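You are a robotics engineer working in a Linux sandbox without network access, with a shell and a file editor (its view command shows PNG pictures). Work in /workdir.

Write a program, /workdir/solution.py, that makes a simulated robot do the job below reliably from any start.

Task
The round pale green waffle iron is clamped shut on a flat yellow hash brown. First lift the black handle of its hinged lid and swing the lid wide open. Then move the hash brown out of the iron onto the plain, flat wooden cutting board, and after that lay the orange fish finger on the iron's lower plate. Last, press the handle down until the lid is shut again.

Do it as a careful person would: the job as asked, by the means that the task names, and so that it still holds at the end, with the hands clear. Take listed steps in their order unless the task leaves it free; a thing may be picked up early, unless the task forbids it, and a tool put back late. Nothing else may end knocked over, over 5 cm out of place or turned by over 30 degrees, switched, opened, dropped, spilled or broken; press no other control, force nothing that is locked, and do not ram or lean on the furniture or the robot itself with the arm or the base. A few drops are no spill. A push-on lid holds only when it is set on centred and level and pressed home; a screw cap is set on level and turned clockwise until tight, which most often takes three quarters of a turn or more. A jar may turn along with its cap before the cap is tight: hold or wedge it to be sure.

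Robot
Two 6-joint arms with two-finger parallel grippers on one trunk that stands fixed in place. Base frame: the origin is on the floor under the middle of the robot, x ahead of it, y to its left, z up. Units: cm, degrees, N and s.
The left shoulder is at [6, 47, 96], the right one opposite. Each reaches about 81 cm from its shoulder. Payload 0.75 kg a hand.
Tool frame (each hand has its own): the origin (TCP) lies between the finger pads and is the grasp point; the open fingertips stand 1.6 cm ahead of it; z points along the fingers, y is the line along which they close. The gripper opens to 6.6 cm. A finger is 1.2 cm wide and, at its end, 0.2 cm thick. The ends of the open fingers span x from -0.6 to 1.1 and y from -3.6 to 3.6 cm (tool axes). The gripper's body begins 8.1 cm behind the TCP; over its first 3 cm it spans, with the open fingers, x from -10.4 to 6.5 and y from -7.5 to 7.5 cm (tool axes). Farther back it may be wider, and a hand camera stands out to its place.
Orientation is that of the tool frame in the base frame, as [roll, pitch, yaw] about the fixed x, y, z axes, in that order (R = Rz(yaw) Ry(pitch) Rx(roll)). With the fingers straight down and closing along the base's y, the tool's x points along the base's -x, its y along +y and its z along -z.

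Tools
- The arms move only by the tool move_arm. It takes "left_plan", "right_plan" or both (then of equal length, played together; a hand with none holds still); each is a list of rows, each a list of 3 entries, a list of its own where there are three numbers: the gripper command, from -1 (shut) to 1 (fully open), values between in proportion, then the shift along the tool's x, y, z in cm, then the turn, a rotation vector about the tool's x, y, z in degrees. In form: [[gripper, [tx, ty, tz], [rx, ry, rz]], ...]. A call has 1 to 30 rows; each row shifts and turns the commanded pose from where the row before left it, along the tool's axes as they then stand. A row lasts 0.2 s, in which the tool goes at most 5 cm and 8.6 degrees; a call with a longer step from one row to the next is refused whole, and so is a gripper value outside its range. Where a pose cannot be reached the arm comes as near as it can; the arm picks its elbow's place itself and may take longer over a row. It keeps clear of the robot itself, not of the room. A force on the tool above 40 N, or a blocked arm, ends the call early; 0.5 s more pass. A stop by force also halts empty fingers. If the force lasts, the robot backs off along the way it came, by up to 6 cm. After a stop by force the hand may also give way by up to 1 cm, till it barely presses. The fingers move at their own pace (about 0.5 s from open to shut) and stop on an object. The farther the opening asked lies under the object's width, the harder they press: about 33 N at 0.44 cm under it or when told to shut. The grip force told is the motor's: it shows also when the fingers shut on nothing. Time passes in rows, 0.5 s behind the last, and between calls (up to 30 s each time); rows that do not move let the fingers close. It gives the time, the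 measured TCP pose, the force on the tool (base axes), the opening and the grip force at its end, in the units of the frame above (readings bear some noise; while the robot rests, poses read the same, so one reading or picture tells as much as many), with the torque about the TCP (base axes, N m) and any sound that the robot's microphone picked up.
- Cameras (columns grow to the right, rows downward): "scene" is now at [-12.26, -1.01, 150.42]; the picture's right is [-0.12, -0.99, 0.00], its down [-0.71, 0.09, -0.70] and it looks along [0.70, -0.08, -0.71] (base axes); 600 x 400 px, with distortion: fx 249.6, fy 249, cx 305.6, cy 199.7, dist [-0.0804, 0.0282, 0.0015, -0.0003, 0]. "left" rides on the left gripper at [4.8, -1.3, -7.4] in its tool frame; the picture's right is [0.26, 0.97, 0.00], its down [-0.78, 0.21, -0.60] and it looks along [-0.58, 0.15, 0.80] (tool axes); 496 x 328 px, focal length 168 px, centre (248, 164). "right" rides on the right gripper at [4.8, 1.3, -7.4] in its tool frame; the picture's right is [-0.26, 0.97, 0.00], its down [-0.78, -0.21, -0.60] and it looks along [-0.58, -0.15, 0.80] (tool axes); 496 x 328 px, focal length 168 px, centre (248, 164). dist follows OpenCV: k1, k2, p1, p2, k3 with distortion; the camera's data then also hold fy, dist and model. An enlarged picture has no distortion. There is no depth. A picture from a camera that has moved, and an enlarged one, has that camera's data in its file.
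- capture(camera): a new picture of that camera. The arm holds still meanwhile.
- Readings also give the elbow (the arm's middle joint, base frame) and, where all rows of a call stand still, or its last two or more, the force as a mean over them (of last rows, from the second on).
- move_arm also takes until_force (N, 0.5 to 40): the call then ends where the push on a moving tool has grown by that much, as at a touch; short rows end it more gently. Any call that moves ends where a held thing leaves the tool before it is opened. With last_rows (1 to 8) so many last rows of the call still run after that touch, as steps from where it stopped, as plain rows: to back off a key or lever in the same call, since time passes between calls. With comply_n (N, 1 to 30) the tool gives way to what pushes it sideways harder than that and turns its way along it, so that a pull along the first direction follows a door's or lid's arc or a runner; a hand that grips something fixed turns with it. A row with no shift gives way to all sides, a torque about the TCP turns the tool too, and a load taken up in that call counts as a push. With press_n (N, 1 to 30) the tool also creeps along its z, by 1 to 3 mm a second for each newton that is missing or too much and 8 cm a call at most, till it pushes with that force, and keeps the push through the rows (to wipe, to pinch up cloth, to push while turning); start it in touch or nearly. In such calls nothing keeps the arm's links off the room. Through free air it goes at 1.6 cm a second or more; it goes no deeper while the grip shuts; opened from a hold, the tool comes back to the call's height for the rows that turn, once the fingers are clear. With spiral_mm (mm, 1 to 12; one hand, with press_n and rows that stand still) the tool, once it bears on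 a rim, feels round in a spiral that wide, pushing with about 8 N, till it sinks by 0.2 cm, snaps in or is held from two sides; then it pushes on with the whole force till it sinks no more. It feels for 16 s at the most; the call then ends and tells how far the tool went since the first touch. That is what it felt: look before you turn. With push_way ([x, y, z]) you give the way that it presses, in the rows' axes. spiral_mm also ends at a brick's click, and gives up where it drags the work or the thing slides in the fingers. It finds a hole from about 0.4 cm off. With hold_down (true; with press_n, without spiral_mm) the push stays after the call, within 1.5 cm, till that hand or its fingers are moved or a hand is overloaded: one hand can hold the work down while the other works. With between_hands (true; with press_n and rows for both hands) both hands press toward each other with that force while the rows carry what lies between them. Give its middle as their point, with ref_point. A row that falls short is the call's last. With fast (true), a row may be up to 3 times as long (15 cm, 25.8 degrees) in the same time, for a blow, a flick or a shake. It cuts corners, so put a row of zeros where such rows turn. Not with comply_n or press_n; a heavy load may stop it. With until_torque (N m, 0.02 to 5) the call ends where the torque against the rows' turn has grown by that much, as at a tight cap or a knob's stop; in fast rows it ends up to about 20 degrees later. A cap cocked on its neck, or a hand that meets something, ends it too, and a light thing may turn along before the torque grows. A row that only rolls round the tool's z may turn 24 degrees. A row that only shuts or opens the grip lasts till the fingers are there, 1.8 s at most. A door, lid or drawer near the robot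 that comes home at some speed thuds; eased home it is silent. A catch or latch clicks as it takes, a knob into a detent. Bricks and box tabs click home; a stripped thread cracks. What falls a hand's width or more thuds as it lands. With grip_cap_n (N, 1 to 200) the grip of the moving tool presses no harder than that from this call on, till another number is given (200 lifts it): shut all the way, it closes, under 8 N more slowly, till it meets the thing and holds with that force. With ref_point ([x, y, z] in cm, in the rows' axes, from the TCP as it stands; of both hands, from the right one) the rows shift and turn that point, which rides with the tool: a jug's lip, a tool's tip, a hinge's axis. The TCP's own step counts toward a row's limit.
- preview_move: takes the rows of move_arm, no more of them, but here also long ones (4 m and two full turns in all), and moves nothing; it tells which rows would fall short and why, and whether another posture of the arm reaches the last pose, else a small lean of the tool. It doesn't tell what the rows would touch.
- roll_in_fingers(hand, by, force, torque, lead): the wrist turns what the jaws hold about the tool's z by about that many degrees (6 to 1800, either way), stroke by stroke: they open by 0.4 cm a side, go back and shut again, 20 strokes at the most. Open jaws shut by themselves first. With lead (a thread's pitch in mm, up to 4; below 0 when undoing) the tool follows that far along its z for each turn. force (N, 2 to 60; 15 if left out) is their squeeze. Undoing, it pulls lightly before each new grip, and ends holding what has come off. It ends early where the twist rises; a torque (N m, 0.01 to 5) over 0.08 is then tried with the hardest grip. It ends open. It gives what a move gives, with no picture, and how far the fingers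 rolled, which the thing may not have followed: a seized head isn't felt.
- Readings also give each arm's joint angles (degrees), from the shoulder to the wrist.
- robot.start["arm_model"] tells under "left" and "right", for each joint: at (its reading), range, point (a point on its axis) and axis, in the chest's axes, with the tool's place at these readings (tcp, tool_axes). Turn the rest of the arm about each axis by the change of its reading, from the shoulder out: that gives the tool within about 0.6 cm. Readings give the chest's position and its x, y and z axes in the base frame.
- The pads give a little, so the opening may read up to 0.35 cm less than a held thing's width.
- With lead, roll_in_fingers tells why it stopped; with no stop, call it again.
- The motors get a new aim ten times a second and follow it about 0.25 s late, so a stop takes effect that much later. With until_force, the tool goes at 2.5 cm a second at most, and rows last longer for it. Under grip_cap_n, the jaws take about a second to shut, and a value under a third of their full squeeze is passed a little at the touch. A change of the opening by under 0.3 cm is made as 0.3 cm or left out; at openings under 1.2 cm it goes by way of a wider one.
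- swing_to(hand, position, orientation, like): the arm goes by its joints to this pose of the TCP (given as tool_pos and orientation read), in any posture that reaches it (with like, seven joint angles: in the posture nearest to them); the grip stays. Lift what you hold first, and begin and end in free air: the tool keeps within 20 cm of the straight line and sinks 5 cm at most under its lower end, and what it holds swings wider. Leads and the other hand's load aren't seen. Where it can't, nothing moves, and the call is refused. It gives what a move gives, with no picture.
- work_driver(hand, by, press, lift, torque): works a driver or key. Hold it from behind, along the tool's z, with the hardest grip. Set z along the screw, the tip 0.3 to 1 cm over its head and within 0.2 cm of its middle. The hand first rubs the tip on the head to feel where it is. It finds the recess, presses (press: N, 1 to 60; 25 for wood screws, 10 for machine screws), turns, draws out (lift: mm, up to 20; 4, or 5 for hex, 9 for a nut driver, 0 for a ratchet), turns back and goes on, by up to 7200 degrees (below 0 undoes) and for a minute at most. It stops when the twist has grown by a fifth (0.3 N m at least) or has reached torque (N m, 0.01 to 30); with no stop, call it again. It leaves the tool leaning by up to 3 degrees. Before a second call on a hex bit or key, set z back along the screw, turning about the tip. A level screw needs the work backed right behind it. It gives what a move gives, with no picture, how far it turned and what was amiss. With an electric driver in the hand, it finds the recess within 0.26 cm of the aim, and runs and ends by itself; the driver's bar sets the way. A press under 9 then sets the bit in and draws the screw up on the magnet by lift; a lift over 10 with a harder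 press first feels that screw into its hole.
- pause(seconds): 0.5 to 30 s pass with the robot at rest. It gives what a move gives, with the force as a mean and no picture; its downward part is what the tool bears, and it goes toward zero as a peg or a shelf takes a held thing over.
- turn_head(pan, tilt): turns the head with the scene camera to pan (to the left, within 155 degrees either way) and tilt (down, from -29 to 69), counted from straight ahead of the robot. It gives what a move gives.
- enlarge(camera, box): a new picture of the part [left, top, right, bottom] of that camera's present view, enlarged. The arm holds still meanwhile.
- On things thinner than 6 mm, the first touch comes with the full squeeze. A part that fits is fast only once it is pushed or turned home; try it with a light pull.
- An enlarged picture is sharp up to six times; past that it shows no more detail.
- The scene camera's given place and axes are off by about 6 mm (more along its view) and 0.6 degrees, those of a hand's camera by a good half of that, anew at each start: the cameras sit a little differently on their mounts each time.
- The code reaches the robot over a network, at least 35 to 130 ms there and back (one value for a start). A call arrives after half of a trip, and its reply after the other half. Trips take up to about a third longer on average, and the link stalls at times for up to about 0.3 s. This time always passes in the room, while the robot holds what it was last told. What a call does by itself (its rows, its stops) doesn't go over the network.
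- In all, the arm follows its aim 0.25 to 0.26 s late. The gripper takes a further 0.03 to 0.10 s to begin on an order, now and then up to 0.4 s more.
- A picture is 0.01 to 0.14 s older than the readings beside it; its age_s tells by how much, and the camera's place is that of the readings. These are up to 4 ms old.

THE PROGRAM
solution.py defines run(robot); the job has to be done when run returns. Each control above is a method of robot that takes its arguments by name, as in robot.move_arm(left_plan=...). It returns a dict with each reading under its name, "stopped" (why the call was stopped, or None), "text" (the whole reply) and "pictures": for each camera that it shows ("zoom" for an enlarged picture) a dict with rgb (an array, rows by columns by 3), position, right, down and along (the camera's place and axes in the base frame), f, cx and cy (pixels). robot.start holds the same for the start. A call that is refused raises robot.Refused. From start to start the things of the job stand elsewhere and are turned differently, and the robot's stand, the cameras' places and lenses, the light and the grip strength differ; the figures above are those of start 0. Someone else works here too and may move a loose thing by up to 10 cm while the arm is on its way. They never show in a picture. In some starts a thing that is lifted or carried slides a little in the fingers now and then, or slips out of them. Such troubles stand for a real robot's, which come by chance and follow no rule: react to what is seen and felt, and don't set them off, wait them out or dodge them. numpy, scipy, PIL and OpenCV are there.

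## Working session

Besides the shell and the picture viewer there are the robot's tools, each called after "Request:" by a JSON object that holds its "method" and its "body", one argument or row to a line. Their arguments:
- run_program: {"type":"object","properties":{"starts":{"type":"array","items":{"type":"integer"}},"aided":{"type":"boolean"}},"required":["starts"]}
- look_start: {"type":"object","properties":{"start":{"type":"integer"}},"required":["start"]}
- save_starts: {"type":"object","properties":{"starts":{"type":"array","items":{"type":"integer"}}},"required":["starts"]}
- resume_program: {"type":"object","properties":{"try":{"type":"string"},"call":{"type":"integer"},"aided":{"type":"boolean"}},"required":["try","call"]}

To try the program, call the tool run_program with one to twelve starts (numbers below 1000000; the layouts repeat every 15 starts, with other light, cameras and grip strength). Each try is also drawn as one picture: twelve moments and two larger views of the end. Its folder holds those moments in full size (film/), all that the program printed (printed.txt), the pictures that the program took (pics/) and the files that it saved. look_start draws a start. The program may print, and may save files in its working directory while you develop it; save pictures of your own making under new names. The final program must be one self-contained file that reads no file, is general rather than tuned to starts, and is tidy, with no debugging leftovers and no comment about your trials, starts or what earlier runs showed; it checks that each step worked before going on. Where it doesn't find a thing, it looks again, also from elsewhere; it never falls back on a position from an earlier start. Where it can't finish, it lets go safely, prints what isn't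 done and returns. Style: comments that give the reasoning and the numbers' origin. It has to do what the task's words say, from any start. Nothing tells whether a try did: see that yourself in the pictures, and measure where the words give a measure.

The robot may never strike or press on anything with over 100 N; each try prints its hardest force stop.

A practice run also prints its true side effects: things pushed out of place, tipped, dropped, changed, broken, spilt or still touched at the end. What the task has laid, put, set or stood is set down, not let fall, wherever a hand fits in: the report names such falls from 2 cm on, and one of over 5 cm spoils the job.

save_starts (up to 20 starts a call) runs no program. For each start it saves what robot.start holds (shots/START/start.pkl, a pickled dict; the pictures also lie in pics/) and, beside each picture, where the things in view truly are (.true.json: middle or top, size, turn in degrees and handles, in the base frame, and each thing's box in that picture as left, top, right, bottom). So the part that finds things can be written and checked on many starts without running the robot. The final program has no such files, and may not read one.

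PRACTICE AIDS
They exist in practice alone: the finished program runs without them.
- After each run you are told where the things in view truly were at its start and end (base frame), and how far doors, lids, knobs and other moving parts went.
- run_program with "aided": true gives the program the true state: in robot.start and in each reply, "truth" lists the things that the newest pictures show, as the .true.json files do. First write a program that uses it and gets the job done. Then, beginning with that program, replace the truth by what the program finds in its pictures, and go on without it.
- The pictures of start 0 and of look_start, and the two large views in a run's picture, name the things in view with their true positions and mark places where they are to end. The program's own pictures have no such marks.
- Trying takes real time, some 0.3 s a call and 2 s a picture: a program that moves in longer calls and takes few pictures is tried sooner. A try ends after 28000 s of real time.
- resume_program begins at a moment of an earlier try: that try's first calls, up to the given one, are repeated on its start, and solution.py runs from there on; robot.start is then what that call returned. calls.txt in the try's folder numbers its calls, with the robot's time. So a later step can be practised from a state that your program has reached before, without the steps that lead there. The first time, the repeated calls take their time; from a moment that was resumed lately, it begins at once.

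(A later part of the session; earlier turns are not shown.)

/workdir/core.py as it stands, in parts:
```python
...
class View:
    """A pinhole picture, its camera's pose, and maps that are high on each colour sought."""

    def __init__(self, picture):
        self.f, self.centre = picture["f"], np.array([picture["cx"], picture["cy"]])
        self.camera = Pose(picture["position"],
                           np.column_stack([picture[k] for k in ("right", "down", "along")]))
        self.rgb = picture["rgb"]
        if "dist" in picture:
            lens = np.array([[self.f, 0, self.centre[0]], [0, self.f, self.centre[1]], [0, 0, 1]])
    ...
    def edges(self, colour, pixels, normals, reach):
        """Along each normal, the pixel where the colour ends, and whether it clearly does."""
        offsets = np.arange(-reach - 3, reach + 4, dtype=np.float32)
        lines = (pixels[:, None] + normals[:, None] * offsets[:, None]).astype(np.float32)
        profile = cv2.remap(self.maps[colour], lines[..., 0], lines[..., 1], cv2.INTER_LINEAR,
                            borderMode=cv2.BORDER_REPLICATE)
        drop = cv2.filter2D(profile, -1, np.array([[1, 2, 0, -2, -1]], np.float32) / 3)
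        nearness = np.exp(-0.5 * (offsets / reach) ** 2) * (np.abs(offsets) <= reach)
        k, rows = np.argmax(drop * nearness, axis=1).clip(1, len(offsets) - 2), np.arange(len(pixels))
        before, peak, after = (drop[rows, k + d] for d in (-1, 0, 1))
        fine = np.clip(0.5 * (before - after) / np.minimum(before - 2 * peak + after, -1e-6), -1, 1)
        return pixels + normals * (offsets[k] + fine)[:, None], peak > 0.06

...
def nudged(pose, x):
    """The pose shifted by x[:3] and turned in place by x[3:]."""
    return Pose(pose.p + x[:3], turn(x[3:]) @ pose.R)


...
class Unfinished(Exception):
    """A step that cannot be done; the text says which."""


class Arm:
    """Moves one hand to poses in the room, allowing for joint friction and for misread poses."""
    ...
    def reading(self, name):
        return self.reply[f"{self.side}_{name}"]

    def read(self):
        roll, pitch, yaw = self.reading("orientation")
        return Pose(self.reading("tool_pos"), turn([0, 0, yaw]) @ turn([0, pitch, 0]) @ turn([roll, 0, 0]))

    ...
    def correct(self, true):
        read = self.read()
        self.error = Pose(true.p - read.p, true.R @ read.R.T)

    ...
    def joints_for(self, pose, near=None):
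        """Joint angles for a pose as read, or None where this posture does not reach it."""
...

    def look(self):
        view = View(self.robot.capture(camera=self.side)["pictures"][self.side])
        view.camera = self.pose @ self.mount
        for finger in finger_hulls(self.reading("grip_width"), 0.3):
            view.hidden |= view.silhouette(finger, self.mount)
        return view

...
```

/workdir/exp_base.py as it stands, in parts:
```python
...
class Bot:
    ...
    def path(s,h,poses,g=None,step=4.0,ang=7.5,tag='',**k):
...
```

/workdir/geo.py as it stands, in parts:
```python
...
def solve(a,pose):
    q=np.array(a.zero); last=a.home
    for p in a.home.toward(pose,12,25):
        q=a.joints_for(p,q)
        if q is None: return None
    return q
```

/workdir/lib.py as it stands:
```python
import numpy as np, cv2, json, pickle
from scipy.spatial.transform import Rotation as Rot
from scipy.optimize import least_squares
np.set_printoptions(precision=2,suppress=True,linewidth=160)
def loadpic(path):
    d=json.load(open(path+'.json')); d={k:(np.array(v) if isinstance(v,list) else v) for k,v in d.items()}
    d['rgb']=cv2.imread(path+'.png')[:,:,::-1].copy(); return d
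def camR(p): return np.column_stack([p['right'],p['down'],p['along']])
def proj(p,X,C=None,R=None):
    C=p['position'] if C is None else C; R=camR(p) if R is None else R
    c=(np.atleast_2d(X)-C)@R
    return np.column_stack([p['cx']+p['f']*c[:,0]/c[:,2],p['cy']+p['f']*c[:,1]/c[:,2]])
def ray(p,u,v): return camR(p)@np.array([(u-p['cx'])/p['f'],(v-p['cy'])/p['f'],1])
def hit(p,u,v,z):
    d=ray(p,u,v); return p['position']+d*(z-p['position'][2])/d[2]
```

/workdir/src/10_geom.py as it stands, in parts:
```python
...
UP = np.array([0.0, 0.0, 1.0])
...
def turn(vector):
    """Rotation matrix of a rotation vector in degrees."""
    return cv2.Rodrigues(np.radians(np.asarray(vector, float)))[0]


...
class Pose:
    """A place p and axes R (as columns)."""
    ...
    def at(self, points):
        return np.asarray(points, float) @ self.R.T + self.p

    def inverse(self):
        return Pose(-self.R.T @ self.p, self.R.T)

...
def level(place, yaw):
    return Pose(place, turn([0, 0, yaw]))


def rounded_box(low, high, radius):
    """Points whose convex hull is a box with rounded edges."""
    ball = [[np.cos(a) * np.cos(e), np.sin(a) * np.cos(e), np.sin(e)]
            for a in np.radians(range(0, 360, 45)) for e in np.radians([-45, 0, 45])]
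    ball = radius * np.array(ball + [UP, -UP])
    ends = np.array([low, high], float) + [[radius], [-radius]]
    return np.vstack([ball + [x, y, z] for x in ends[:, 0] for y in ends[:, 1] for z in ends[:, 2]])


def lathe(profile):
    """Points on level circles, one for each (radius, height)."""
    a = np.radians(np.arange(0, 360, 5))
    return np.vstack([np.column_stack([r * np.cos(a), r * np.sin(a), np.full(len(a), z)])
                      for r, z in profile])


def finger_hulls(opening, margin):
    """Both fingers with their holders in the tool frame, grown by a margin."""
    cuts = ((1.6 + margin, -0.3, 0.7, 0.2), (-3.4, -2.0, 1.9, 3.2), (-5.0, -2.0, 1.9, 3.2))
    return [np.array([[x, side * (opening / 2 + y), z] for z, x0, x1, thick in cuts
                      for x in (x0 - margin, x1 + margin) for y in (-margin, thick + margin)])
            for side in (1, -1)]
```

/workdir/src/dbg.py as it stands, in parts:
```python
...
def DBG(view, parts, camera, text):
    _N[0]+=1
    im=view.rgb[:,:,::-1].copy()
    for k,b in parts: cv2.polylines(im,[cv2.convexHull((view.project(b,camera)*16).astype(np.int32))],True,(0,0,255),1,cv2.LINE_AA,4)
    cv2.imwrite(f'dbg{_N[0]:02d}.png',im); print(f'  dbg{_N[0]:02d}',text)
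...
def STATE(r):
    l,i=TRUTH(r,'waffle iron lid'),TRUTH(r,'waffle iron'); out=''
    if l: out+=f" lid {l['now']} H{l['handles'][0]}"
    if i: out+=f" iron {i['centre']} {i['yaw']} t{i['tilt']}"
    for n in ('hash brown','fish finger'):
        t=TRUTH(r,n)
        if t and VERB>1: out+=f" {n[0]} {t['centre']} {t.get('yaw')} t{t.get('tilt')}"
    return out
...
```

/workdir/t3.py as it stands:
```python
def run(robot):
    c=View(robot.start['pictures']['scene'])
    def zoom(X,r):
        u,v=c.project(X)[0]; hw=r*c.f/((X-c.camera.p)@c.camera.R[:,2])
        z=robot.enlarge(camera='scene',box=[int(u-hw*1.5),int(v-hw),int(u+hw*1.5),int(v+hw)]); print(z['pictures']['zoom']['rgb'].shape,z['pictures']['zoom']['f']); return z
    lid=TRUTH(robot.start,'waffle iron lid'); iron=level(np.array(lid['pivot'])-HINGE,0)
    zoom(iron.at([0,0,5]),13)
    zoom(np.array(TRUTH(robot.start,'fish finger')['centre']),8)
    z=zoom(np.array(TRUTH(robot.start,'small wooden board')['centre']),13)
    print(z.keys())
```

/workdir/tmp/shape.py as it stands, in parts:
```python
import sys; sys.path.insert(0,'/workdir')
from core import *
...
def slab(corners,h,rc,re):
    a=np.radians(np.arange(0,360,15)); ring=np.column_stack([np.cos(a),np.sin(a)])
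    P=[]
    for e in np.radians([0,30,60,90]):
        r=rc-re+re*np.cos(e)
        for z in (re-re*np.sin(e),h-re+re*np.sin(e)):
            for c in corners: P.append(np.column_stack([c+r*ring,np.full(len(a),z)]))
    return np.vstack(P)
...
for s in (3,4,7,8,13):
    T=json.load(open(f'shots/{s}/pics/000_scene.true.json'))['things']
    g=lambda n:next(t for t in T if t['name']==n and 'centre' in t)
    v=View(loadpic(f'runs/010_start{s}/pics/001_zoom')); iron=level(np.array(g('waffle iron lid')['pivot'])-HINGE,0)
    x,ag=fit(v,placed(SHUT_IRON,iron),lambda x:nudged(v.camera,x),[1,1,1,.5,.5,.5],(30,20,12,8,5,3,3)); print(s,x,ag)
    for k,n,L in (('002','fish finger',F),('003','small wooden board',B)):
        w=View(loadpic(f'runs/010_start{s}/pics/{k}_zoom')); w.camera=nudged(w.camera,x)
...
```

```bash
cd /workdir && python3 - <<'EOF'
import re
g=open('src/10_geom.py').read()
a=g.index('def rounded_box'); b=g.index('def lathe')
g=g[:a]+'''def slab(corners, bottom, top, corner, edge):
    """Points whose convex hull is a flat body; its corners, given by their middles, and its
    edges are rounded with these radii."""
    profile = [(corner - edge + edge * np.cos(e), z) for e in np.radians([0, 45, 90])
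               for z in (bottom + edge - edge * np.sin(e), top - edge + edge * np.sin(e))]
    return np.vstack([lathe(profile, 30) + [x, y, 0] for x, y in corners])


def brick(low, high, radius):
    corners = [(x, y) for x in (low[0] + radius, high[0] - radius)
               for y in (low[1] + radius, high[1] - radius)]
    return slab(corners, low[2], high[2], radius, radius)


'''+g[b:]
g=g.replace('def lathe(profile):','def lathe(profile, step=5):').replace('np.arange(0, 360, 5)','np.arange(0, 360, step)')
g=g[:g.index('def finger_hulls')]
open('src/10_geom.py','w').write(g)
EOF
cat > src/20_sizes.py <<'EOF'
# ---------------------------------------------------------------- sizes (cm)

FULL_OPENING = 6.6
# Cuts through a finger, measured in the hand cameras' pictures: the tool's z, the span in x, and
# the span in y from the pad's plane outward. The last two are the finger's holder.
FINGER = np.array([[1.6, -0.3, 0.7, 0.0, 0.15], [-1.5, -1.31, 1.38, 0.26, 1.34],
                   [-3.4, -2.0, 1.9, 0.4, 2.3], [-5.0, -2.0, 1.9, 0.4, 3.4], [-8.1, -2.0, 1.9, 0.4, 3.6]])
PAD = np.array([0.2, 0.0, 0.9])         # the middle of the pads' last 1.4 cm, which take flat food

# The things, measured in enlarged pictures. Each has its origin under its middle, on what bears
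# it; the iron's x runs from the handle to the hinge.
RADIUS, WELL_RADIUS, PLATE, RIM = 7.0, 6.5, 4.8, 7.15
HINGE = np.array([7.8, 0.0, 7.4])
BASE = lathe([(RADIUS, 0.35), (RADIUS, RIM)])
WELL = lathe([(WELL_RADIUS, RIM)])
PANEL = brick([-8.2, -2.92, 0.46], [-6.9, 2.92, 4.55], 0.27)
LID = lathe([(RADIUS, RIM + 0.1), (RADIUS, 8.5), (4.9, 9.96)])
HANDLE = brick([-10.1, -1.75, 7.65], [-6.9, 1.75, 8.75], 0.33)
BOARD = brick([-10.0, -6.5, 0.0], [10.0, 6.5, 1.2], 0.48)
FISH_FINGER = brick([-4.25, -1.3, 0.0], [4.25, 1.3, 1.6], 0.5)
TRIANGLE, CORNER = np.array([[1.6, 0.0], [-1.6, 2.0], [-1.6, -2.0]]), 1.1
HASH_BROWN = slab(TRIANGLE, 0.0, 1.6, CORNER, 0.5)


def finger(opening, side, cuts=FINGER, margin=0.0):
    """The corners of one finger's cuts in the tool frame, grown by a margin."""
    return np.array([[x, side * (opening / 2 + y), z + margin] for z, x0, x1, y0, y1 in cuts
                     for x in (x0 - margin, x1 + margin) for y in (y0 - margin, y1 + margin)])


def lid_at(angle):
    """The lid's frame in the iron's."""
    R = turn([0, angle, 0])
    return Pose(HINGE - R @ HINGE, R)


def iron_parts(angle, with_well):
    lid = lid_at(angle)
    return [("green", BASE), ("green", lid.at(LID)), ("black", lid.at(HANDLE)),
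            ("black", PANEL)] + [("black", WELL)] * with_well


def placed(parts, pose):
    return [(colour, pose.at(points)) for colour, points in parts]


EOF
cat > src/30_vision.py <<'EOF'
# ---------------------------------------------------------------- pictures

class View:
    """A pinhole picture, its camera's pose, and maps that are high on each colour sought."""

    def __init__(self, picture):
        self.f, self.centre = picture["f"], np.array([picture["cx"], picture["cy"]])
        self.camera = Pose(picture["position"],
                           np.column_stack([picture[k] for k in ("right", "down", "along")]))
        self.rgb = picture["rgb"]
        self.lens = np.array([[self.f, 0, self.centre[0]], [0, self.f, self.centre[1]], [0, 0, 1]])
        self.distortion = np.array(picture.get("dist", np.zeros(5)), float)
        if self.distortion.any():
            self.rgb = cv2.undistort(self.rgb, self.lens, self.distortion)
        r, g, b = cv2.split(cv2.GaussianBlur(self.rgb.astype(np.float32), (0, 0), 0.7))
        total = r + g + b + 40          # the 40 keeps the grain of dark pixels from passing as colour
        self.maps = {"black": -(r + g + b) / 765,
                     "green": np.clip(8 * (g - r) / total, -0.3, 0.3),
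                     "yellow": 2 * (r - b) / total}
        self.hidden = np.zeros(r.shape, np.uint8)

    def project(self, points):
        local = self.camera.inverse().at(np.atleast_2d(points))
        return self.centre + self.f * local[:, :2] / np.maximum(local[:, 2:], 0.5)

    def ray(self, pixel):
        """The way to a pixel, scaled to one cm of depth."""
        return self.camera.R @ np.r_[(pixel - self.centre) / self.f, 1]

    def depth(self, point):
        return (point - self.camera.p) @ self.camera.R[:, 2]

    def on_level(self, pixel, z):
        ray = self.ray(pixel)
        return self.camera.p + ray * (z - self.camera.p[2]) / min(ray[2], -1e-3)

    def hull(self, points):
        return cv2.convexHull(self.project(points).astype(np.float32))

    def silhouette(self, points, grow=0):
        mask, hull = np.zeros_like(self.hidden), np.rint(self.hull(points)).astype(np.int32)
        cv2.fillConvexPoly(mask, hull, 1)
        if grow:
            cv2.polylines(mask, [hull], True, 1, 2 * grow + 1)
        return mask

    def outline(self, points):
        """Stations three pixels apart on a convex body's outline: a function that gives them from
        the body's points, wherever these are, and their outward normals in the picture."""
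        pixels = self.project(points)
        a = cv2.convexHull(pixels.astype(np.float32), returnPoints=False)[:, 0]
        b = np.roll(a, -1)
        sides = pixels[b] - pixels[a]
        lengths = np.linalg.norm(sides, axis=1) + 1e-9
        run = np.r_[0, np.cumsum(lengths)]
        stations = np.arange(0, run[-1], max(3.0, run[-1] / 400))
        k = np.searchsorted(run, stations, "right") - 1
        share = ((stations - run[k]) / lengths[k])[:, None]
        return (lambda moved: moved[a[k]] * (1 - share) + moved[b[k]] * share,
                sides[k, ::-1] * [1, -1] / lengths[k, None])

    def edges(self, colour, pixels, normals, reach):
        """Along each normal, the pixel where the colour ends, and whether it clearly does."""
        offsets = np.arange(-reach - 3, reach + 4, dtype=np.float32)
        lines = (pixels[:, None] + normals[:, None] * offsets[:, None]).astype(np.float32)
        profile = cv2.remap(self.maps[colour], lines[..., 0], lines[..., 1], cv2.INTER_LINEAR,
                            borderMode=cv2.BORDER_REPLICATE)
        drop = cv2.filter2D(profile, -1, np.array([[1, 2, 0, -2, -1]], np.float32) / 3)
        nearness = np.exp(-0.5 * (offsets / reach) ** 2) * (np.abs(offsets) <= reach)
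        k, rows = np.argmax(drop * nearness, axis=1).clip(1, len(offsets) - 2), np.arange(len(pixels))
        before, peak, after = (drop[rows, k + d] for d in (-1, 0, 1))
        fine = np.clip(0.5 * (before - after) / np.minimum(before - 2 * peak + after, -1e-6), -1, 1)
        return pixels + normals * (offsets[k] + fine)[:, None], peak > 0.06

    def clear_at(self, pixels, covered):
        column, row = np.rint(pixels).astype(int).T
        rows, columns = covered.shape
        inside = (column > 2) & (column < columns - 3) & (row > 2) & (row < rows - 3)
        return inside & (covered[row.clip(0, rows - 1), column.clip(0, columns - 1)] == 0)

    def covers(self, parts):
        """For each part, where its outline cannot be seen: parts of one colour merge, and the
        black ones stand in front."""
        masks = [self.silhouette(points, 2) for _, points in parts]
        return [self.hidden + sum(mask for j, (mask, (other, _)) in enumerate(zip(masks, parts))
                                  if j != i and other in (colour, "black"))
                for i, (colour, _) in enumerate(parts)]

    def patches(self, colour):
        """Outlines of the patches of a colour. The light differs, so several thresholds are tried."""
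        for threshold in np.arange(0.06, self.maps[colour].max(), 0.05):
            mask = (self.maps[colour] > threshold).astype(np.uint8)
            for contour in cv2.findContours(mask, cv2.RETR_LIST, cv2.CHAIN_APPROX_SIMPLE)[0]:
                if cv2.contourArea(contour) > 40:
                    yield contour.astype(np.float32)


def fit(view, parts_at, doubt, start, reaches=(12, 8, 6, 4, 3, 3)):
    """Lays the outlines of convex parts on the picture's edges, seeking ever fewer pixels away.

    parts_at(x) gives the parts as (colour, points) for the unknowns x; doubt is how far each of
    these is expected from zero. Returns x and the share of the visible outline that is on an edge.
    """
    x, doubt, agreeing = np.array(start, float), np.array(doubt, float), 0.0
    for reach in reaches:
        parts, found, visible = parts_at(x), [], 0
        for (colour, points), covered in zip(parts, view.covers(parts)):
            stations, normals = view.outline(points)
            pixels = view.project(stations(points))
            edges, sharp = view.edges(colour, pixels, normals, reach)
            clear = view.clear_at(pixels, covered)
            visible += clear.sum()
            found.append((stations, edges, normals, clear & sharp))

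        def misses(x):
            return np.concatenate([((view.project(stations(points)) - edges) * normals).sum(axis=1)[use]
                                   for (stations, edges, normals, use), (_, points) in zip(found, parts_at(x))])

        if len(misses(x)) < 20:
            return x, 0.0
        slopes = np.array([misses(x + 1e-3 * e) - misses(x) for e in np.eye(len(x))]) / 1e-3
        for _ in range(4):              # Gauss-Newton steps; stray edges get little weight
            miss = misses(x)
            weighted = slopes / (1 + (4 * miss / reach) ** 2)
            x = x - np.linalg.solve(weighted @ slopes.T + np.diag(doubt ** -2),
                                    weighted @ miss + x / doubt ** 2)
        agreeing = (np.abs(misses(x)) < 1.3).sum() / visible
    return x, agreeing


def nudged(pose, x):
    """The pose shifted by x[:3] and turned in place by x[3:]."""
    return Pose(pose.p + x[:3], turn(x[3:]) @ pose.R)


def best_shift(view, parts, reach):
    """The shift in cm, across the view, that lays the parts' silhouettes best on their colours."""
    score = np.zeros((2 * reach + 1,) * 2, np.float32)
    for (colour, points), covered in zip(parts, view.covers(parts)):
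        inside = view.silhouette(points)
        outer = (view.silhouette(points, 4) - inside) * (covered == 0)
        inner = (inside - cv2.erode(inside, np.ones((9, 9)))) * (covered == 0)
        if inner.any() and outer.any():
            stencil = (inner / inner.sum() - outer / outer.sum()).astype(np.float32)
            padded = cv2.copyMakeBorder(view.maps[colour], *[reach] * 4, cv2.BORDER_REPLICATE)
            score += cv2.matchTemplate(padded, stencil, cv2.TM_CCORR)
    shift = np.array(cv2.minMaxLoc(score)[3]) - reach
    middle = np.vstack([points for _, points in parts]).mean(axis=0)
    return view.camera.R[:, :2] @ shift * view.depth(middle) / view.f


def likeness(patch, hull):
    """Common area over joint area of a patch and a convex outline."""
    own = cv2.convexHull(patch)
    common = cv2.intersectConvexConvex(own, hull)[0] * cv2.contourArea(patch) / cv2.contourArea(own)
    return common / (cv2.contourArea(patch) + cv2.contourArea(hull) - common)


def middle_of(patch):
    moments = cv2.moments(cv2.convexHull(patch))
    return np.array([moments["m10"], moments["m01"]]) / moments["m00"]


EOF
cat > src/40_room.py <<'EOF'
# ---------------------------------------------------------------- finding the things

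class Unfinished(Exception):
    """A step that cannot be done; the text says which."""


class Thing:
    """A flat thing that lies on the counter, the board or the iron's plate."""

    def __init__(self, name, colour, points, yaws):
        self.name, self.colour, self.points, self.yaws = name, colour, points, yaws
        self.height = points[:, 2].max()
        self.pose = self.support = None

    def parts(self, pose=None):
        return placed([(self.colour, self.points)], pose or self.pose)


class Room:
    """Where the things are, as the scene camera sees them."""

    def __init__(self, robot):
        self.robot = robot
        self.iron, self.lid = None, 0.0
        self.board = Thing("cutting board", "yellow", BOARD, range(0, 180, 15))
        self.hash_brown = Thing("hash brown", "yellow", HASH_BROWN, range(0, 360, 30))
        self.fish_finger = Thing("fish finger", "yellow", FISH_FINGER, range(0, 180, 15))

    def iron_parts(self):
        return placed(iron_parts(self.lid, self.lid > 60), self.iron)

    def overviews(self):
        """Scene pictures: first as the head stands, then with it turned."""
        yield View(self.robot.capture(camera="scene")["pictures"]["scene"])
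        for pan in (25, -25, 0):
            self.robot.turn_head(pan=pan, tilt=42)
            yield View(self.robot.capture(camera="scene")["pictures"]["scene"])

    def closeup(self, overview, middle, radius):
        """An enlarged picture of this many cm round a place."""
        local = overview.camera.inverse().at([middle])
        pixel = cv2.projectPoints(local, np.zeros(3), np.zeros(3), overview.lens, overview.distortion)[0][0, 0]
        half, size = np.array([1.5, 1.0]) * radius * overview.f / local[0, 2], overview.hidden.shape[::-1]
        half = np.minimum(half, np.array(size) / 2 - 1)
        pixel = np.clip(pixel, half, size - half - 1)
        box = np.r_[pixel - half, pixel + half].astype(int).tolist()
        return View(self.robot.enlarge(camera="scene", box=box)["pictures"]["zoom"])

    def find_iron(self):
        """Finds the iron's pose, and with it the counter's height, and the lid's angle."""
        for overview in self.overviews():
            for guess in ([self.iron] if self.iron else []) + self.iron_guesses(overview):
                view = self.closeup(overview, guess.p + 12 * UP, 17)
                fits = [self.fit_iron(view, level(guess.p, guess.yaw), self.lid)]
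                if fits[0][0] < 0.8:
                    fits += [self.fit_iron(view, level(guess.p, guess.yaw + by), angle)
                             for by in (0, 25, -25, 50, -50) for angle in (0, 20, 45, 70, 95)]
                agreeing, pose, angle = max(fits, key=lambda each: each[0])
                DBG(view, placed(iron_parts(angle, angle > 60), pose), f"iron {pose.p} {pose.yaw:.1f} lid {angle:.1f} a{agreeing:.2f} n{len(fits)}")
                if agreeing > 0.65:
                    self.iron, self.lid = pose, angle
                    return
        raise Unfinished("the waffle iron is not to be seen")

    @staticmethod
    def iron_guesses(view):
        """Places for green patches that look like the iron's body; their width tells the distance."""
        body, guesses = np.vstack([BASE, LID]), []
        for patch in view.patches("green"):
            pixel = middle_of(patch)
            depth = 2 * RADIUS * view.f / np.ptp(patch[:, 0, 0])
            place = view.camera.p + depth * view.ray(pixel) - 5 * UP
            if np.linalg.norm(place[:2]) < 100:
                guesses.append((likeness(patch, view.hull(body + place)), level(place, 0)))
        return best_few(guesses)

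    @staticmethod
    def fit_iron(view, guess, angle):
        def parts_at(x):
            return placed(iron_parts(angle + x[4], angle > 60), level(guess.p + x[:3], guess.yaw + x[3]))

        start = np.r_[best_shift(view, parts_at(np.zeros(5)), 50), 0, 0]
        x, agreeing = fit(view, parts_at, [5, 5, 5, 20, 10], start, (24, 18, 12, 8, 6, 4, 3, 3))
        return agreeing, level(guess.p + x[:3], guess.yaw + x[3]), angle + x[4]

    def support_at(self, view, pixel, thing):
        """What a thing seen at this pixel lies on, and its place there."""
        def place(height):
            return view.on_level(pixel, self.iron.p[2] + height + thing.height / 2) - thing.height / 2 * UP

        if thing is not self.board:
            if np.linalg.norm((place(PLATE) - self.iron.p)[:2]) < WELL_RADIUS:
                return "plate", place(PLATE)
            if self.board.pose:
                local = self.board.pose.inverse().at(place(self.board.height))
                if (np.abs(local[:2]) < BOARD.max(axis=0)[:2]).all():
                    return "board", place(self.board.height)
        return "counter", place(0)

    def spot(self, thing, view, enlarged):
        """Looks for a thing in a picture and takes its pose from there; False if it is not seen."""
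        guesses = []
        for patch in view.patches(thing.colour):
            support, place = self.support_at(view, middle_of(patch), thing)
            size = cv2.contourArea(patch) / cv2.contourArea(view.hull(thing.points + place))
            if 0.4 < size < 2 and np.linalg.norm(place[:2]) < 100:
                poses = [level(place, yaw) for yaw in thing.yaws]
                guesses += [(likeness(patch, view.hull(pose.at(thing.points))), pose, support) for pose in poses]
        for guess, support in best_few(guesses, True):
            close = self.closeup(view, guess.p, np.ptp(thing.points[:, 0]) / 2 + 4) if enlarged else view
            fits = [self.fit_thing(close, thing, level(guess.p, yaw)) for yaw in thing.yaws]
            agreeing, pose = max(fits, key=lambda each: each[0])
            DBG(close, thing.parts(pose), f"{thing.name} {pose.p} {pose.yaw:.1f} {support} a{agreeing:.2f}")
            if agreeing > 0.7:
                thing.pose, thing.support = pose, support
                return True
        return False

    @staticmethod
    def fit_thing(view, thing, guess):
        def pose_at(x):
            return level(guess.p + x[:3], guess.yaw + x[3])

        x, agreeing = fit(view, lambda x: thing.parts(pose_at(x)), [3, 3, 0.05, 20], np.zeros(4),
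                          (24, 16, 10, 6, 4, 3))
        return agreeing, pose_at(x)


def best_few(guesses, extra=False):
    """Of (likeness, pose, ...) the three likeliest that are alike enough and lie apart."""
    kept = []
    for alike, pose, *rest in sorted(guesses, key=lambda each: -each[0]):
        if alike > 0.5 and all(np.linalg.norm(pose.p - other[0].p) > 4 for other in kept):
            kept.append((pose, *rest))
    return kept[:3] if extra else [k[0] for k in kept[:3]]


EOF
cat > tmp/tfind.py <<'EOF'
import sys,time,json,pickle,glob; sys.path.insert(0,'/workdir')
src=''.join(open(f'src/{n}.py').read() for n in ('10_geom','20_sizes','30_vision','40_room'))
exec(src)
from lib import loadpic
np.set_printoptions(precision=2,suppress=True,linewidth=200)
for s in range(20):
    st=pickle.load(open(f'shots/{s}/start.pkl','rb')); v=View(st['pictures']['scene'])
    T=json.load(open(f'shots/{s}/pics/000_scene.true.json'))['things']; g=lambda n:next(t for t in T if t['name']==n and 'centre' in t)
    t0=time.time(); G=Room.iron_guesses(v); ti=np.array(g('waffle iron lid')['pivot'])-HINGE
    r=Room(None); r.iron=level(ti,0); out=[]
    for thing,n in ((r.board,'small wooden board'),(r.fish_finger,'fish finger')):
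        guesses=[]
        for patch in v.patches(thing.colour):
            support, place = r.support_at(v, middle_of(patch), thing)
            size = cv2.contourArea(patch) / cv2.contourArea(v.hull(thing.points + place))
            if 0.4 < size < 2 and np.linalg.norm(place[:2]) < 100:
                guesses += [(likeness(patch, v.hull(level(place,yaw).at(thing.points))), level(place,yaw), support) for yaw in thing.yaws]
        B=best_few(guesses); sc=[max(a for a,p,_ in guesses if p is b) for b in B]
        out.append([(round(c,2),np.round(np.linalg.norm(b.p[:2]-g(n)['centre'][:2]),1).item()) for b,c in zip(B,sc)])
    print(s,[np.round(x.p-ti,1).tolist() for x in G],out,round(time.time()-t0,1))
EOF
python3 tmp/tfind.py
```

```text
0 [[-1.5, 0.5, 1.5], [25.7, 47.3, -358.5], [3.3, -58.2, -490.5]] [[(0.85, 0.8), (0.68, 22.8), (0.62, 51.1)], [(0.84, 1.0), (0.53, 44.7)]] 0.1
1 [[-2.0, -1.3, 2.4], [2.9, -1.0, -2.2], [9.7, -24.7, 34.0]] [[(0.85, 1.0), (0.7, 23.5), (0.69, 23.5)], [(0.79, 1.2), (0.57, 34.0), (0.56, 42.2)]] 0.1
2 [[-3.1, 0.0, 3.8], [4.4, -18.3, 36.5], [8.3, -19.4, 35.5]] [[(0.85, 0.8), (0.69, 24.3), (0.66, 31.2)], [(0.86, 0.7), (0.56, 54.7)]] 0.1
3 [[-0.0, -0.1, 0.3], [18.5, -22.6, 31.3], [22.7, -24.0, 29.7]] [[(0.86, 0.9), (0.76, 23.1), (0.67, 23.3)], [(0.75, 0.5), (0.55, 44.9), (0.52, 52.2)]] 0.1
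4 [[-0.9, 0.8, 1.5], [3.0, 1.3, -0.9], [28.0, -25.7, 29.2]] [[(0.84, 1.2), (0.73, 21.6), (0.69, 22.8)], [(0.89, 0.6), (0.62, 35.5), (0.54, 49.0)]] 0.1
5 [[-2.3, 0.0, 3.2], [6.9, -18.9, 34.9]] [[(0.85, 0.3), (0.68, 23.8), (0.62, 52.5)], [(0.89, 1.2), (0.55, 52.4), (0.52, 33.6)]] 0.1
6 [[-1.2, -0.5, 0.4], [16.7, -22.3, 31.9]] [[(0.85, 2.1), (0.69, 21.5), (0.63, 50.8)], [(0.84, 0.9), (0.55, 41.5), (0.52, 37.7)]] 0.1
7 [[-5.0, -0.9, 4.0], [4.1, -17.5, 36.3]] [[(0.83, 2.0), (0.74, 21.9), (0.64, 50.9)], [(0.86, 0.8), (0.53, 37.1), (0.52, 36.4)]] 0.1
8 [[-3.2, 1.1, 3.0], [0.8, 1.3, -0.7], [19.2, -23.2, 29.0]] [[(0.86, 2.0), (0.77, 20.9), (0.68, 22.7)], [(0.83, 1.1), (0.72, 43.7), (0.58, 39.1)]] 0.1
9 [[-1.6, 0.0, 0.2], [1.5, -0.2, -2.4], [9.6, -17.1, 32.8]] [[(0.84, 2.1), (0.68, 21.0), (0.65, 49.2)], [(0.81, 0.9), (0.55, 46.1)]] 0.1
10 [[-0.6, 0.3, -0.3], [16.4, -26.0, 26.6], [20.3, -27.0, 25.4]] [[(0.87, 1.6), (0.8, 21.2), (0.69, 21.3)], [(0.82, 0.5), (0.56, 49.7), (0.54, 43.7)]] 0.1
11 [[-2.5, 0.8, 3.0], [6.6, -19.3, 34.0], [18.0, 68.2, -173.6]] [[(0.85, 1.3), (0.69, 23.7), (0.64, 30.6)], [(0.83, 1.3), (0.66, 37.1), (0.52, 47.8)]] 0.1
12 [[-1.7, -0.3, 1.3], [13.8, -21.3, 33.5]] [[(0.84, 1.2), (0.69, 22.6), (0.63, 51.2)], [(0.8, 0.3), (0.54, 37.6), (0.53, 48.4)]] 0.1
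13 [[-3.6, 0.4, 3.4], [0.2, 0.5, 0.0], [43.6, 37.7, -230.8]] [[(0.86, 1.2), (0.71, 22.7), (0.62, 51.2)], [(0.76, 0.9), (0.6, 34.0), (0.59, 36.6)]] 0.1
14 [[-4.1, -0.1, 2.4], [-0.7, 0.2, -0.6], [11.6, -24.5, 29.7]] [[(0.86, 2.5), (0.7, 20.6), (0.63, 49.2)], [(0.82, 1.0), (0.65, 33.3), (0.56, 49.8)]] 0.1
15 [[-4.9, 1.1, 4.4], [1.3, 1.1, -0.7]] [[(0.87, 1.6), (0.72, 21.3), (0.68, 22.6)], [(0.84, 1.7), (0.54, 45.0), (0.52, 38.6)]] 0.1
16 [[-3.8, -0.9, 2.2], [0.9, -0.6, -2.2], [0.7, -21.2, 35.5]] [[(0.86, 2.8), (0.67, 20.3), (0.63, 48.3)], [(0.81, 0.9), (0.68, 33.6), (0.56, 50.4)]] 0.1
17 [[-1.6, 0.1, 1.5], [1.5, 0.2, -1.2], [17.6, -22.2, 31.9]] [[(0.85, 1.2), (0.7, 22.9), (0.63, 51.6)], [(0.88, 0.2), (0.55, 53.2), (0.51, 75.5)]] 0.1
18 [[-2.5, 1.4, 2.7], [10.9, -18.9, 34.4]] [[(0.84, 1.8), (0.69, 23.1), (0.62, 51.1)], [(0.76, 1.6), (0.54, 46.7)]] 0.1
19 [[-6.9, 0.3, 6.9], [-3.9, 0.3, 4.3], [-3.2, -14.9, 38.7]] [[(0.84, 1.3), (0.72, 23.6), (0.62, 52.5)], [(0.86, 0.1), (0.55, 62.3), (0.55, 49.6)]] 0.1
```

```bash
cd /workdir && python3 - <<'EOF'
s=open('src/40_room.py').read()
s=s.replace('''            pixel = middle_of(patch)
            depth = 2 * RADIUS * view.f / np.ptp(patch[:, 0, 0])
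            place = view.camera.p + depth * view.ray(pixel) - 5 * UP
            if np.linalg.norm(place[:2]) < 100:
                guesses.append((likeness(patch, view.hull(body + place)), level(place, 0)))
        return best_few(guesses)
''','''            ray = view.ray(middle_of(patch))
            at_one_metre = view.hull(body + view.camera.p + 100 * ray)
            depth = 100 * np.sqrt(cv2.contourArea(at_one_metre) / cv2.contourArea(cv2.convexHull(patch)))
            place = view.camera.p + depth * ray
            if np.linalg.norm(place - view.camera.p) < 150:
                guesses.append((likeness(patch, view.hull(body + place)), level(place - 5 * UP, 0)))
        return best_few(guesses)
''').replace("body, guesses = np.vstack([BASE, LID]), []","body, guesses = np.vstack([BASE, LID]) - 5 * UP, []").replace("their width tells","their size tells")
s=s.replace('''            support, place = self.support_at(view, middle_of(patch), thing)
''','''            place = self.place_at(view, middle_of(patch), thing)
''').replace('''pose, support) for pose in poses]
        for guess, support in best_few(guesses, True):''','''pose) for pose in poses]
        for guess in best_few(guesses):''').replace("{pose.yaw:.1f} {support} a","{pose.yaw:.1f} a").replace("thing.pose, thing.support = pose, support","thing.pose = pose").replace("self.pose = self.support = None","self.pose = None")
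a=s.index('    def support_at'); b=s.index('    def spot(')
s=s[:a]+'''    def in_well(self, place):
        return np.linalg.norm((place - self.iron.p)[:2]) < WELL_RADIUS

    def over_board(self, points):
        return (np.abs(self.board.pose.inverse().at(points)[..., :2]) < BOARD.max(axis=0)[:2]).all()

    def place_at(self, view, pixel, thing):
        """Where a thing seen at this pixel lies: on the plate, on the board or on the counter."""
        on_plate, on_board, on_counter = (
            view.on_level(pixel, self.iron.p[2] + height + thing.height / 2) - thing.height / 2 * UP
            for height in (PLATE, self.board.height, 0))
        if thing is self.board:
            return on_counter
        return on_plate if self.in_well(on_plate) else on_board if self.over_board(on_board) else on_counter

'''+s[b:]
a=s.index('def best_few')
s=s[:a].rstrip()+'''

    def clearance(self, points):
        """The least distance of these points from the iron's wall, panel, lid and handle."""
        def gap(points, low, high):
            beyond = np.maximum(low - points, points - high)
            return (np.linalg.norm(beyond.clip(0), axis=1) + beyond.max(axis=1).clip(None, 0)).min()

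        def round_about(points):
            return np.column_stack([np.hypot(points[:, 0], points[:, 1]), points[:, 2]])

        by_base = self.iron.inverse().at(points)
        by_lid = lid_at(self.lid).inverse().at(by_base)
        return min(gap(round_about(by_base), [WELL_RADIUS, 0], [RADIUS, RIM]),
                   gap(round_about(by_lid), [-RADIUS, RIM - 0.2], [RADIUS, LID[:, 2].max()]),
                   gap(by_base, PANEL.min(axis=0), PANEL.max(axis=0)),
                   gap(by_lid, HANDLE.min(axis=0), HANDLE.max(axis=0)))


def best_few(guesses):
    """Of (likeness, pose) the three likeliest poses that are alike enough and lie apart."""
    kept = []
    for alike, pose in sorted(guesses, key=lambda each: -each[0]):
        if alike > 0.5 and all(np.linalg.norm(pose.p - other.p) > 4 for other in kept):
            kept.append(pose)
    return kept[:3]


'''
open('src/40_room.py','w').write(s)

s=open('src/50_arm.py').read()
s=s.replace('''class Unfinished(Exception):
    """A step that cannot be done; the text says which."""


''','')
a=s.index('    def look(self)')
s=s[:a]+'''    def ease(self, pose):
        """How well the arm reaches a pose: 1 is ample, 0 barely. With the elbow bent by under 36
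        degrees friction reads as a force stop, and a straight wrist cannot swing sideways."""
        joints = self.joints_for(pose, self.zero)
        return -1.0 if joints is None else min((joints[3] - 36) / 16, (abs(joints[5]) - 4) / 12)

    def look(self):
        view = View(self.robot.capture(camera=self.side)["pictures"][self.side])
        view.camera = self.mount
        for side in (1, -1):
            view.hidden |= view.silhouette(finger(self.reading("grip_width"), side, FINGER[:4], 0.3))
        view.camera = self.pose @ self.mount
        return view

    def calibrate_camera(self):
        """Finds the camera's true place on the hand from the open fingertips in its first picture."""
        view = View(self.robot.start["pictures"][self.side])
        view.camera = self.mount
        tips = [("black", finger(FULL_OPENING, side, FINGER[:2])) for side in (1, -1)]
        for side in (1, -1):
            view.hidden |= view.silhouette(finger(FULL_OPENING, side, FINGER[1:3]), 3)
        x, agreeing = fit(view, lambda x: placed(tips, self.mount @ nudged(self.mount, x).inverse()),
                          [0.25] * 6, np.zeros(6), (18, 14, 10, 7, 5, 3, 3))
        DBG(view, placed(tips, self.mount @ nudged(self.mount, x).inverse()), f"cal {np.round(x, 2)} {agreeing:.2f}")
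        if agreeing > 0.7:
            self.mount = nudged(self.mount, x)

    def sight(self, view, parts, enough=0.65):
        """Corrects the hand's pose by its view of parts whose places in the room are known.
        False if they are not there: a hand is misread by 3 cm and 8 degrees at the very most."""
        pose = self.pose
        x, agreeing = fit(view, lambda x: placed(parts, pose @ nudged(pose, x).inverse()),
                          [1, 1, 1, 3, 3, 3], np.r_[-best_shift(view, parts, 30), 0, 0, 0])
        DBG(view, placed(parts, pose @ nudged(pose, x).inverse()), f"sight {self.side} {np.round(x, 2)} {agreeing:.2f}")
        if agreeing < enough or np.linalg.norm(x[:3]) > 3 or np.linalg.norm(x[3:]) > 8:
            return False
        self.correct(nudged(pose, x))
        view.camera = self.pose @ self.mount
        return True


'''
open('src/50_arm.py','w').write(s)
EOF
cat > tmp/tcal.py <<'EOF'
import sys,time,json,pickle,glob; sys.path.insert(0,'/workdir')
import core as old
src=''.join(open(f'src/{n}.py').read() for n in ('10_geom','20_sizes','30_vision','40_room','50_arm'))
exec(src)
np.set_printoptions(precision=2,suppress=True,linewidth=200)
def DBG(v,p,t): global last; last=t
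class R_: pass
for s in range(20):
    rb=R_(); rb.start=pickle.load(open(f'shots/{s}/start.pkl','rb'))
    o=''
    for side in ('left','right'):
        a=Arm(rb,side); a.calibrate_camera(); b=old.Arm(rb,side); b.calibrate_camera(old.View(rb.start['pictures'][side]))
        o+=f"{last} d{a.mount.p-b.mount.p} | "
    print(s,o)
    if s<4: 
        G=Room.iron_guesses(View(rb.start['pictures']['scene'])); print([g.p for g in G])
EOF
python3 tmp/tcal.py
```

```text
0 cal [-0.27  0.24  0.18 -0.   -0.09 -0.05] 1.00 d[ 0. -0.  0.] | cal [ 0.18 -0.15 -0.18  0.01 -0.02  0.11] 1.00 d[-0.01 -0.   -0.  ] | 
[array([47.73,  2.63, 90.47]), array([51.05,  2.8 , 87.6 ]), array([ 57.23, -19.58, 123.87])]
1 cal [ 0.44 -0.18 -0.45 -0.05  0.04  0.07] 0.99 d[-0.   -0.    0.02] | cal [ 0.07  0.14  0.19 -0.15  0.04  0.18] 0.97 d[-0.   -0.    0.01] | 
[array([48.41,  5.97, 90.21]), array([51.37,  6.18, 87.43]), array([ 55.98, -17.48, 125.23])]
2 cal [ 0.01 -0.29 -0.36  0.09 -0.04 -0.08] 0.99 d[-0.01 -0.    0.01] | cal [ 0.32 -0.02 -0.34 -0.07  0.02  0.15] 1.00 d[0.   0.   0.01] | 
[array([46.7 ,  2.05, 92.17]), array([50.29,  2.11, 89.06]), array([ 55.73, -17.48, 126.22])]
3 cal [-0.17 -0.1   0.06  0.03 -0.06 -0.01] 1.00 d[-0.  0.  0.] | cal [ 0.08 -0.02 -0.11 -0.07 -0.03  0.17] 1.00 d[-0.01 -0.    0.  ] | 
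[array([49.28,  1.95, 89.11]), array([52.9 ,  2.03, 85.93]), array([ 58.41, -18.71, 124.5 ])]
4 cal [-0.03  0.29 -0.09 -0.14  0.05  0.12] 1.00 d[ 0.   -0.    0.01] | cal [ 0.26 -0.1  -0.48 -0.17 -0.    0.34] 0.99 d[-0.  0.  0.] | 
5 cal [ 0.31  0.11 -0.09  0.08  0.04 -0.19] 0.98 d[0.   0.   0.01] | cal [ 0.37 -0.08 -0.19 -0.01  0.02  0.08] 0.98 d[-0.01 -0.    0.  ] | 
6 cal [-0.16  0.2   0.46 -0.    0.01 -0.02] 1.00 d[-0.   -0.    0.01] | cal [-0.63 -0.13  0.8  -0.02 -0.08 -0.04] 0.97 d[0.   0.01 0.  ] | 
7 cal [-0.2  -0.28  0.14 -0.02 -0.01  0.15] 0.99 d[-0.  0.  0.] | cal [ 0.34  0.31 -0.33 -0.1  -0.    0.06] 0.97 d[-0.01  0.    0.  ] | 
8 cal [ 0.13  0.04  0.15  0.1   0.04 -0.2 ] 1.00 d[0.   0.   0.01] | cal [-0.38  0.17  0.19 -0.08 -0.14 -0.01] 0.98 d[-0.    0.    0.01] | 
9 cal [ 0.01 -0.13 -0.26  0.04 -0.04 -0.06] 1.00 d[-0.   -0.    0.01] | cal [-0.17  0.09 -0.24 -0.01 -0.02 -0.02] 0.99 d[-0.    0.    0.01] | 
10 cal [-0.12  0.41 -0.2  -0.15 -0.08  0.08] 0.96 d[-0.    0.    0.01] | cal [ 0.06  0.08 -0.22 -0.1   0.01  0.16] 1.00 d[-0.    0.    0.01] | 
11 cal [-0.24  0.18  0.   -0.    0.01 -0.06] 0.98 d[-0.    0.    0.01] | cal [ 0.22 -0.03 -0.04 -0.07  0.01  0.12] 1.00 d[-0. -0.  0.] | 
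12 cal [-0.21  0.08  0.05  0.07 -0.03 -0.16] 0.99 d[-0. -0.  0.] | cal [-0.08 -0.12  0.19 -0.1   0.    0.19] 1.00 d[0. 0. 0.] | 
13 cal [ 0.26  0.23 -0.02  0.13  0.03 -0.32] 0.98 d[ 0.   -0.    0.02] | cal [-0.17  0.37 -0.17  0.02 -0.11 -0.1 ] 0.93 d[-0.  0.  0.] | 
14 cal [ 0.27  0.02  0.13 -0.06  0.04  0.05] 1.00 d[-0.01  0.01 -0.  ] | cal [-0.2  -0.28  0.24 -0.   -0.07  0.08] 1.00 d[0. 0. 0.] | 
15 cal [-0.32  0.16  0.22 -0.03 -0.09 -0.03] 1.00 d[0.   0.   0.01] | cal [-0.37  0.34 -0.02 -0.15  0.02  0.08] 0.93 d[-0. -0.  0.] | 
16 cal [ 0.15 -0.28 -0.01  0.04  0.02 -0.03] 0.98 d[-0.   -0.    0.01] | cal [-0.14 -0.36  0.4  -0.07  0.05  0.23] 1.00 d[ 0.   -0.    0.01] | 
17 cal [ 0.07 -0.2   0.02  0.05  0.01 -0.02] 1.00 d[-0.   -0.    0.01] | cal [-0.07 -0.31 -0.14  0.03 -0.04  0.07] 0.99 d[-0.  0.  0.] | 
18 cal [-0.09 -0.2   0.09  0.06 -0.03 -0.02] 1.00 d[-0.  0.  0.] | cal [-0.07  0.07 -0.06 -0.06 -0.04  0.09] 1.00 d[-0.  0.  0.] | 
19 cal [ 0.25 -0.12 -0.05  0.07  0.03 -0.1 ] 1.00 d[-0.    0.    0.01] | cal [-0.45  0.18  0.66 -0.25 -0.02  0.34] 1.00 d[-0. -0.  0.] | 
```

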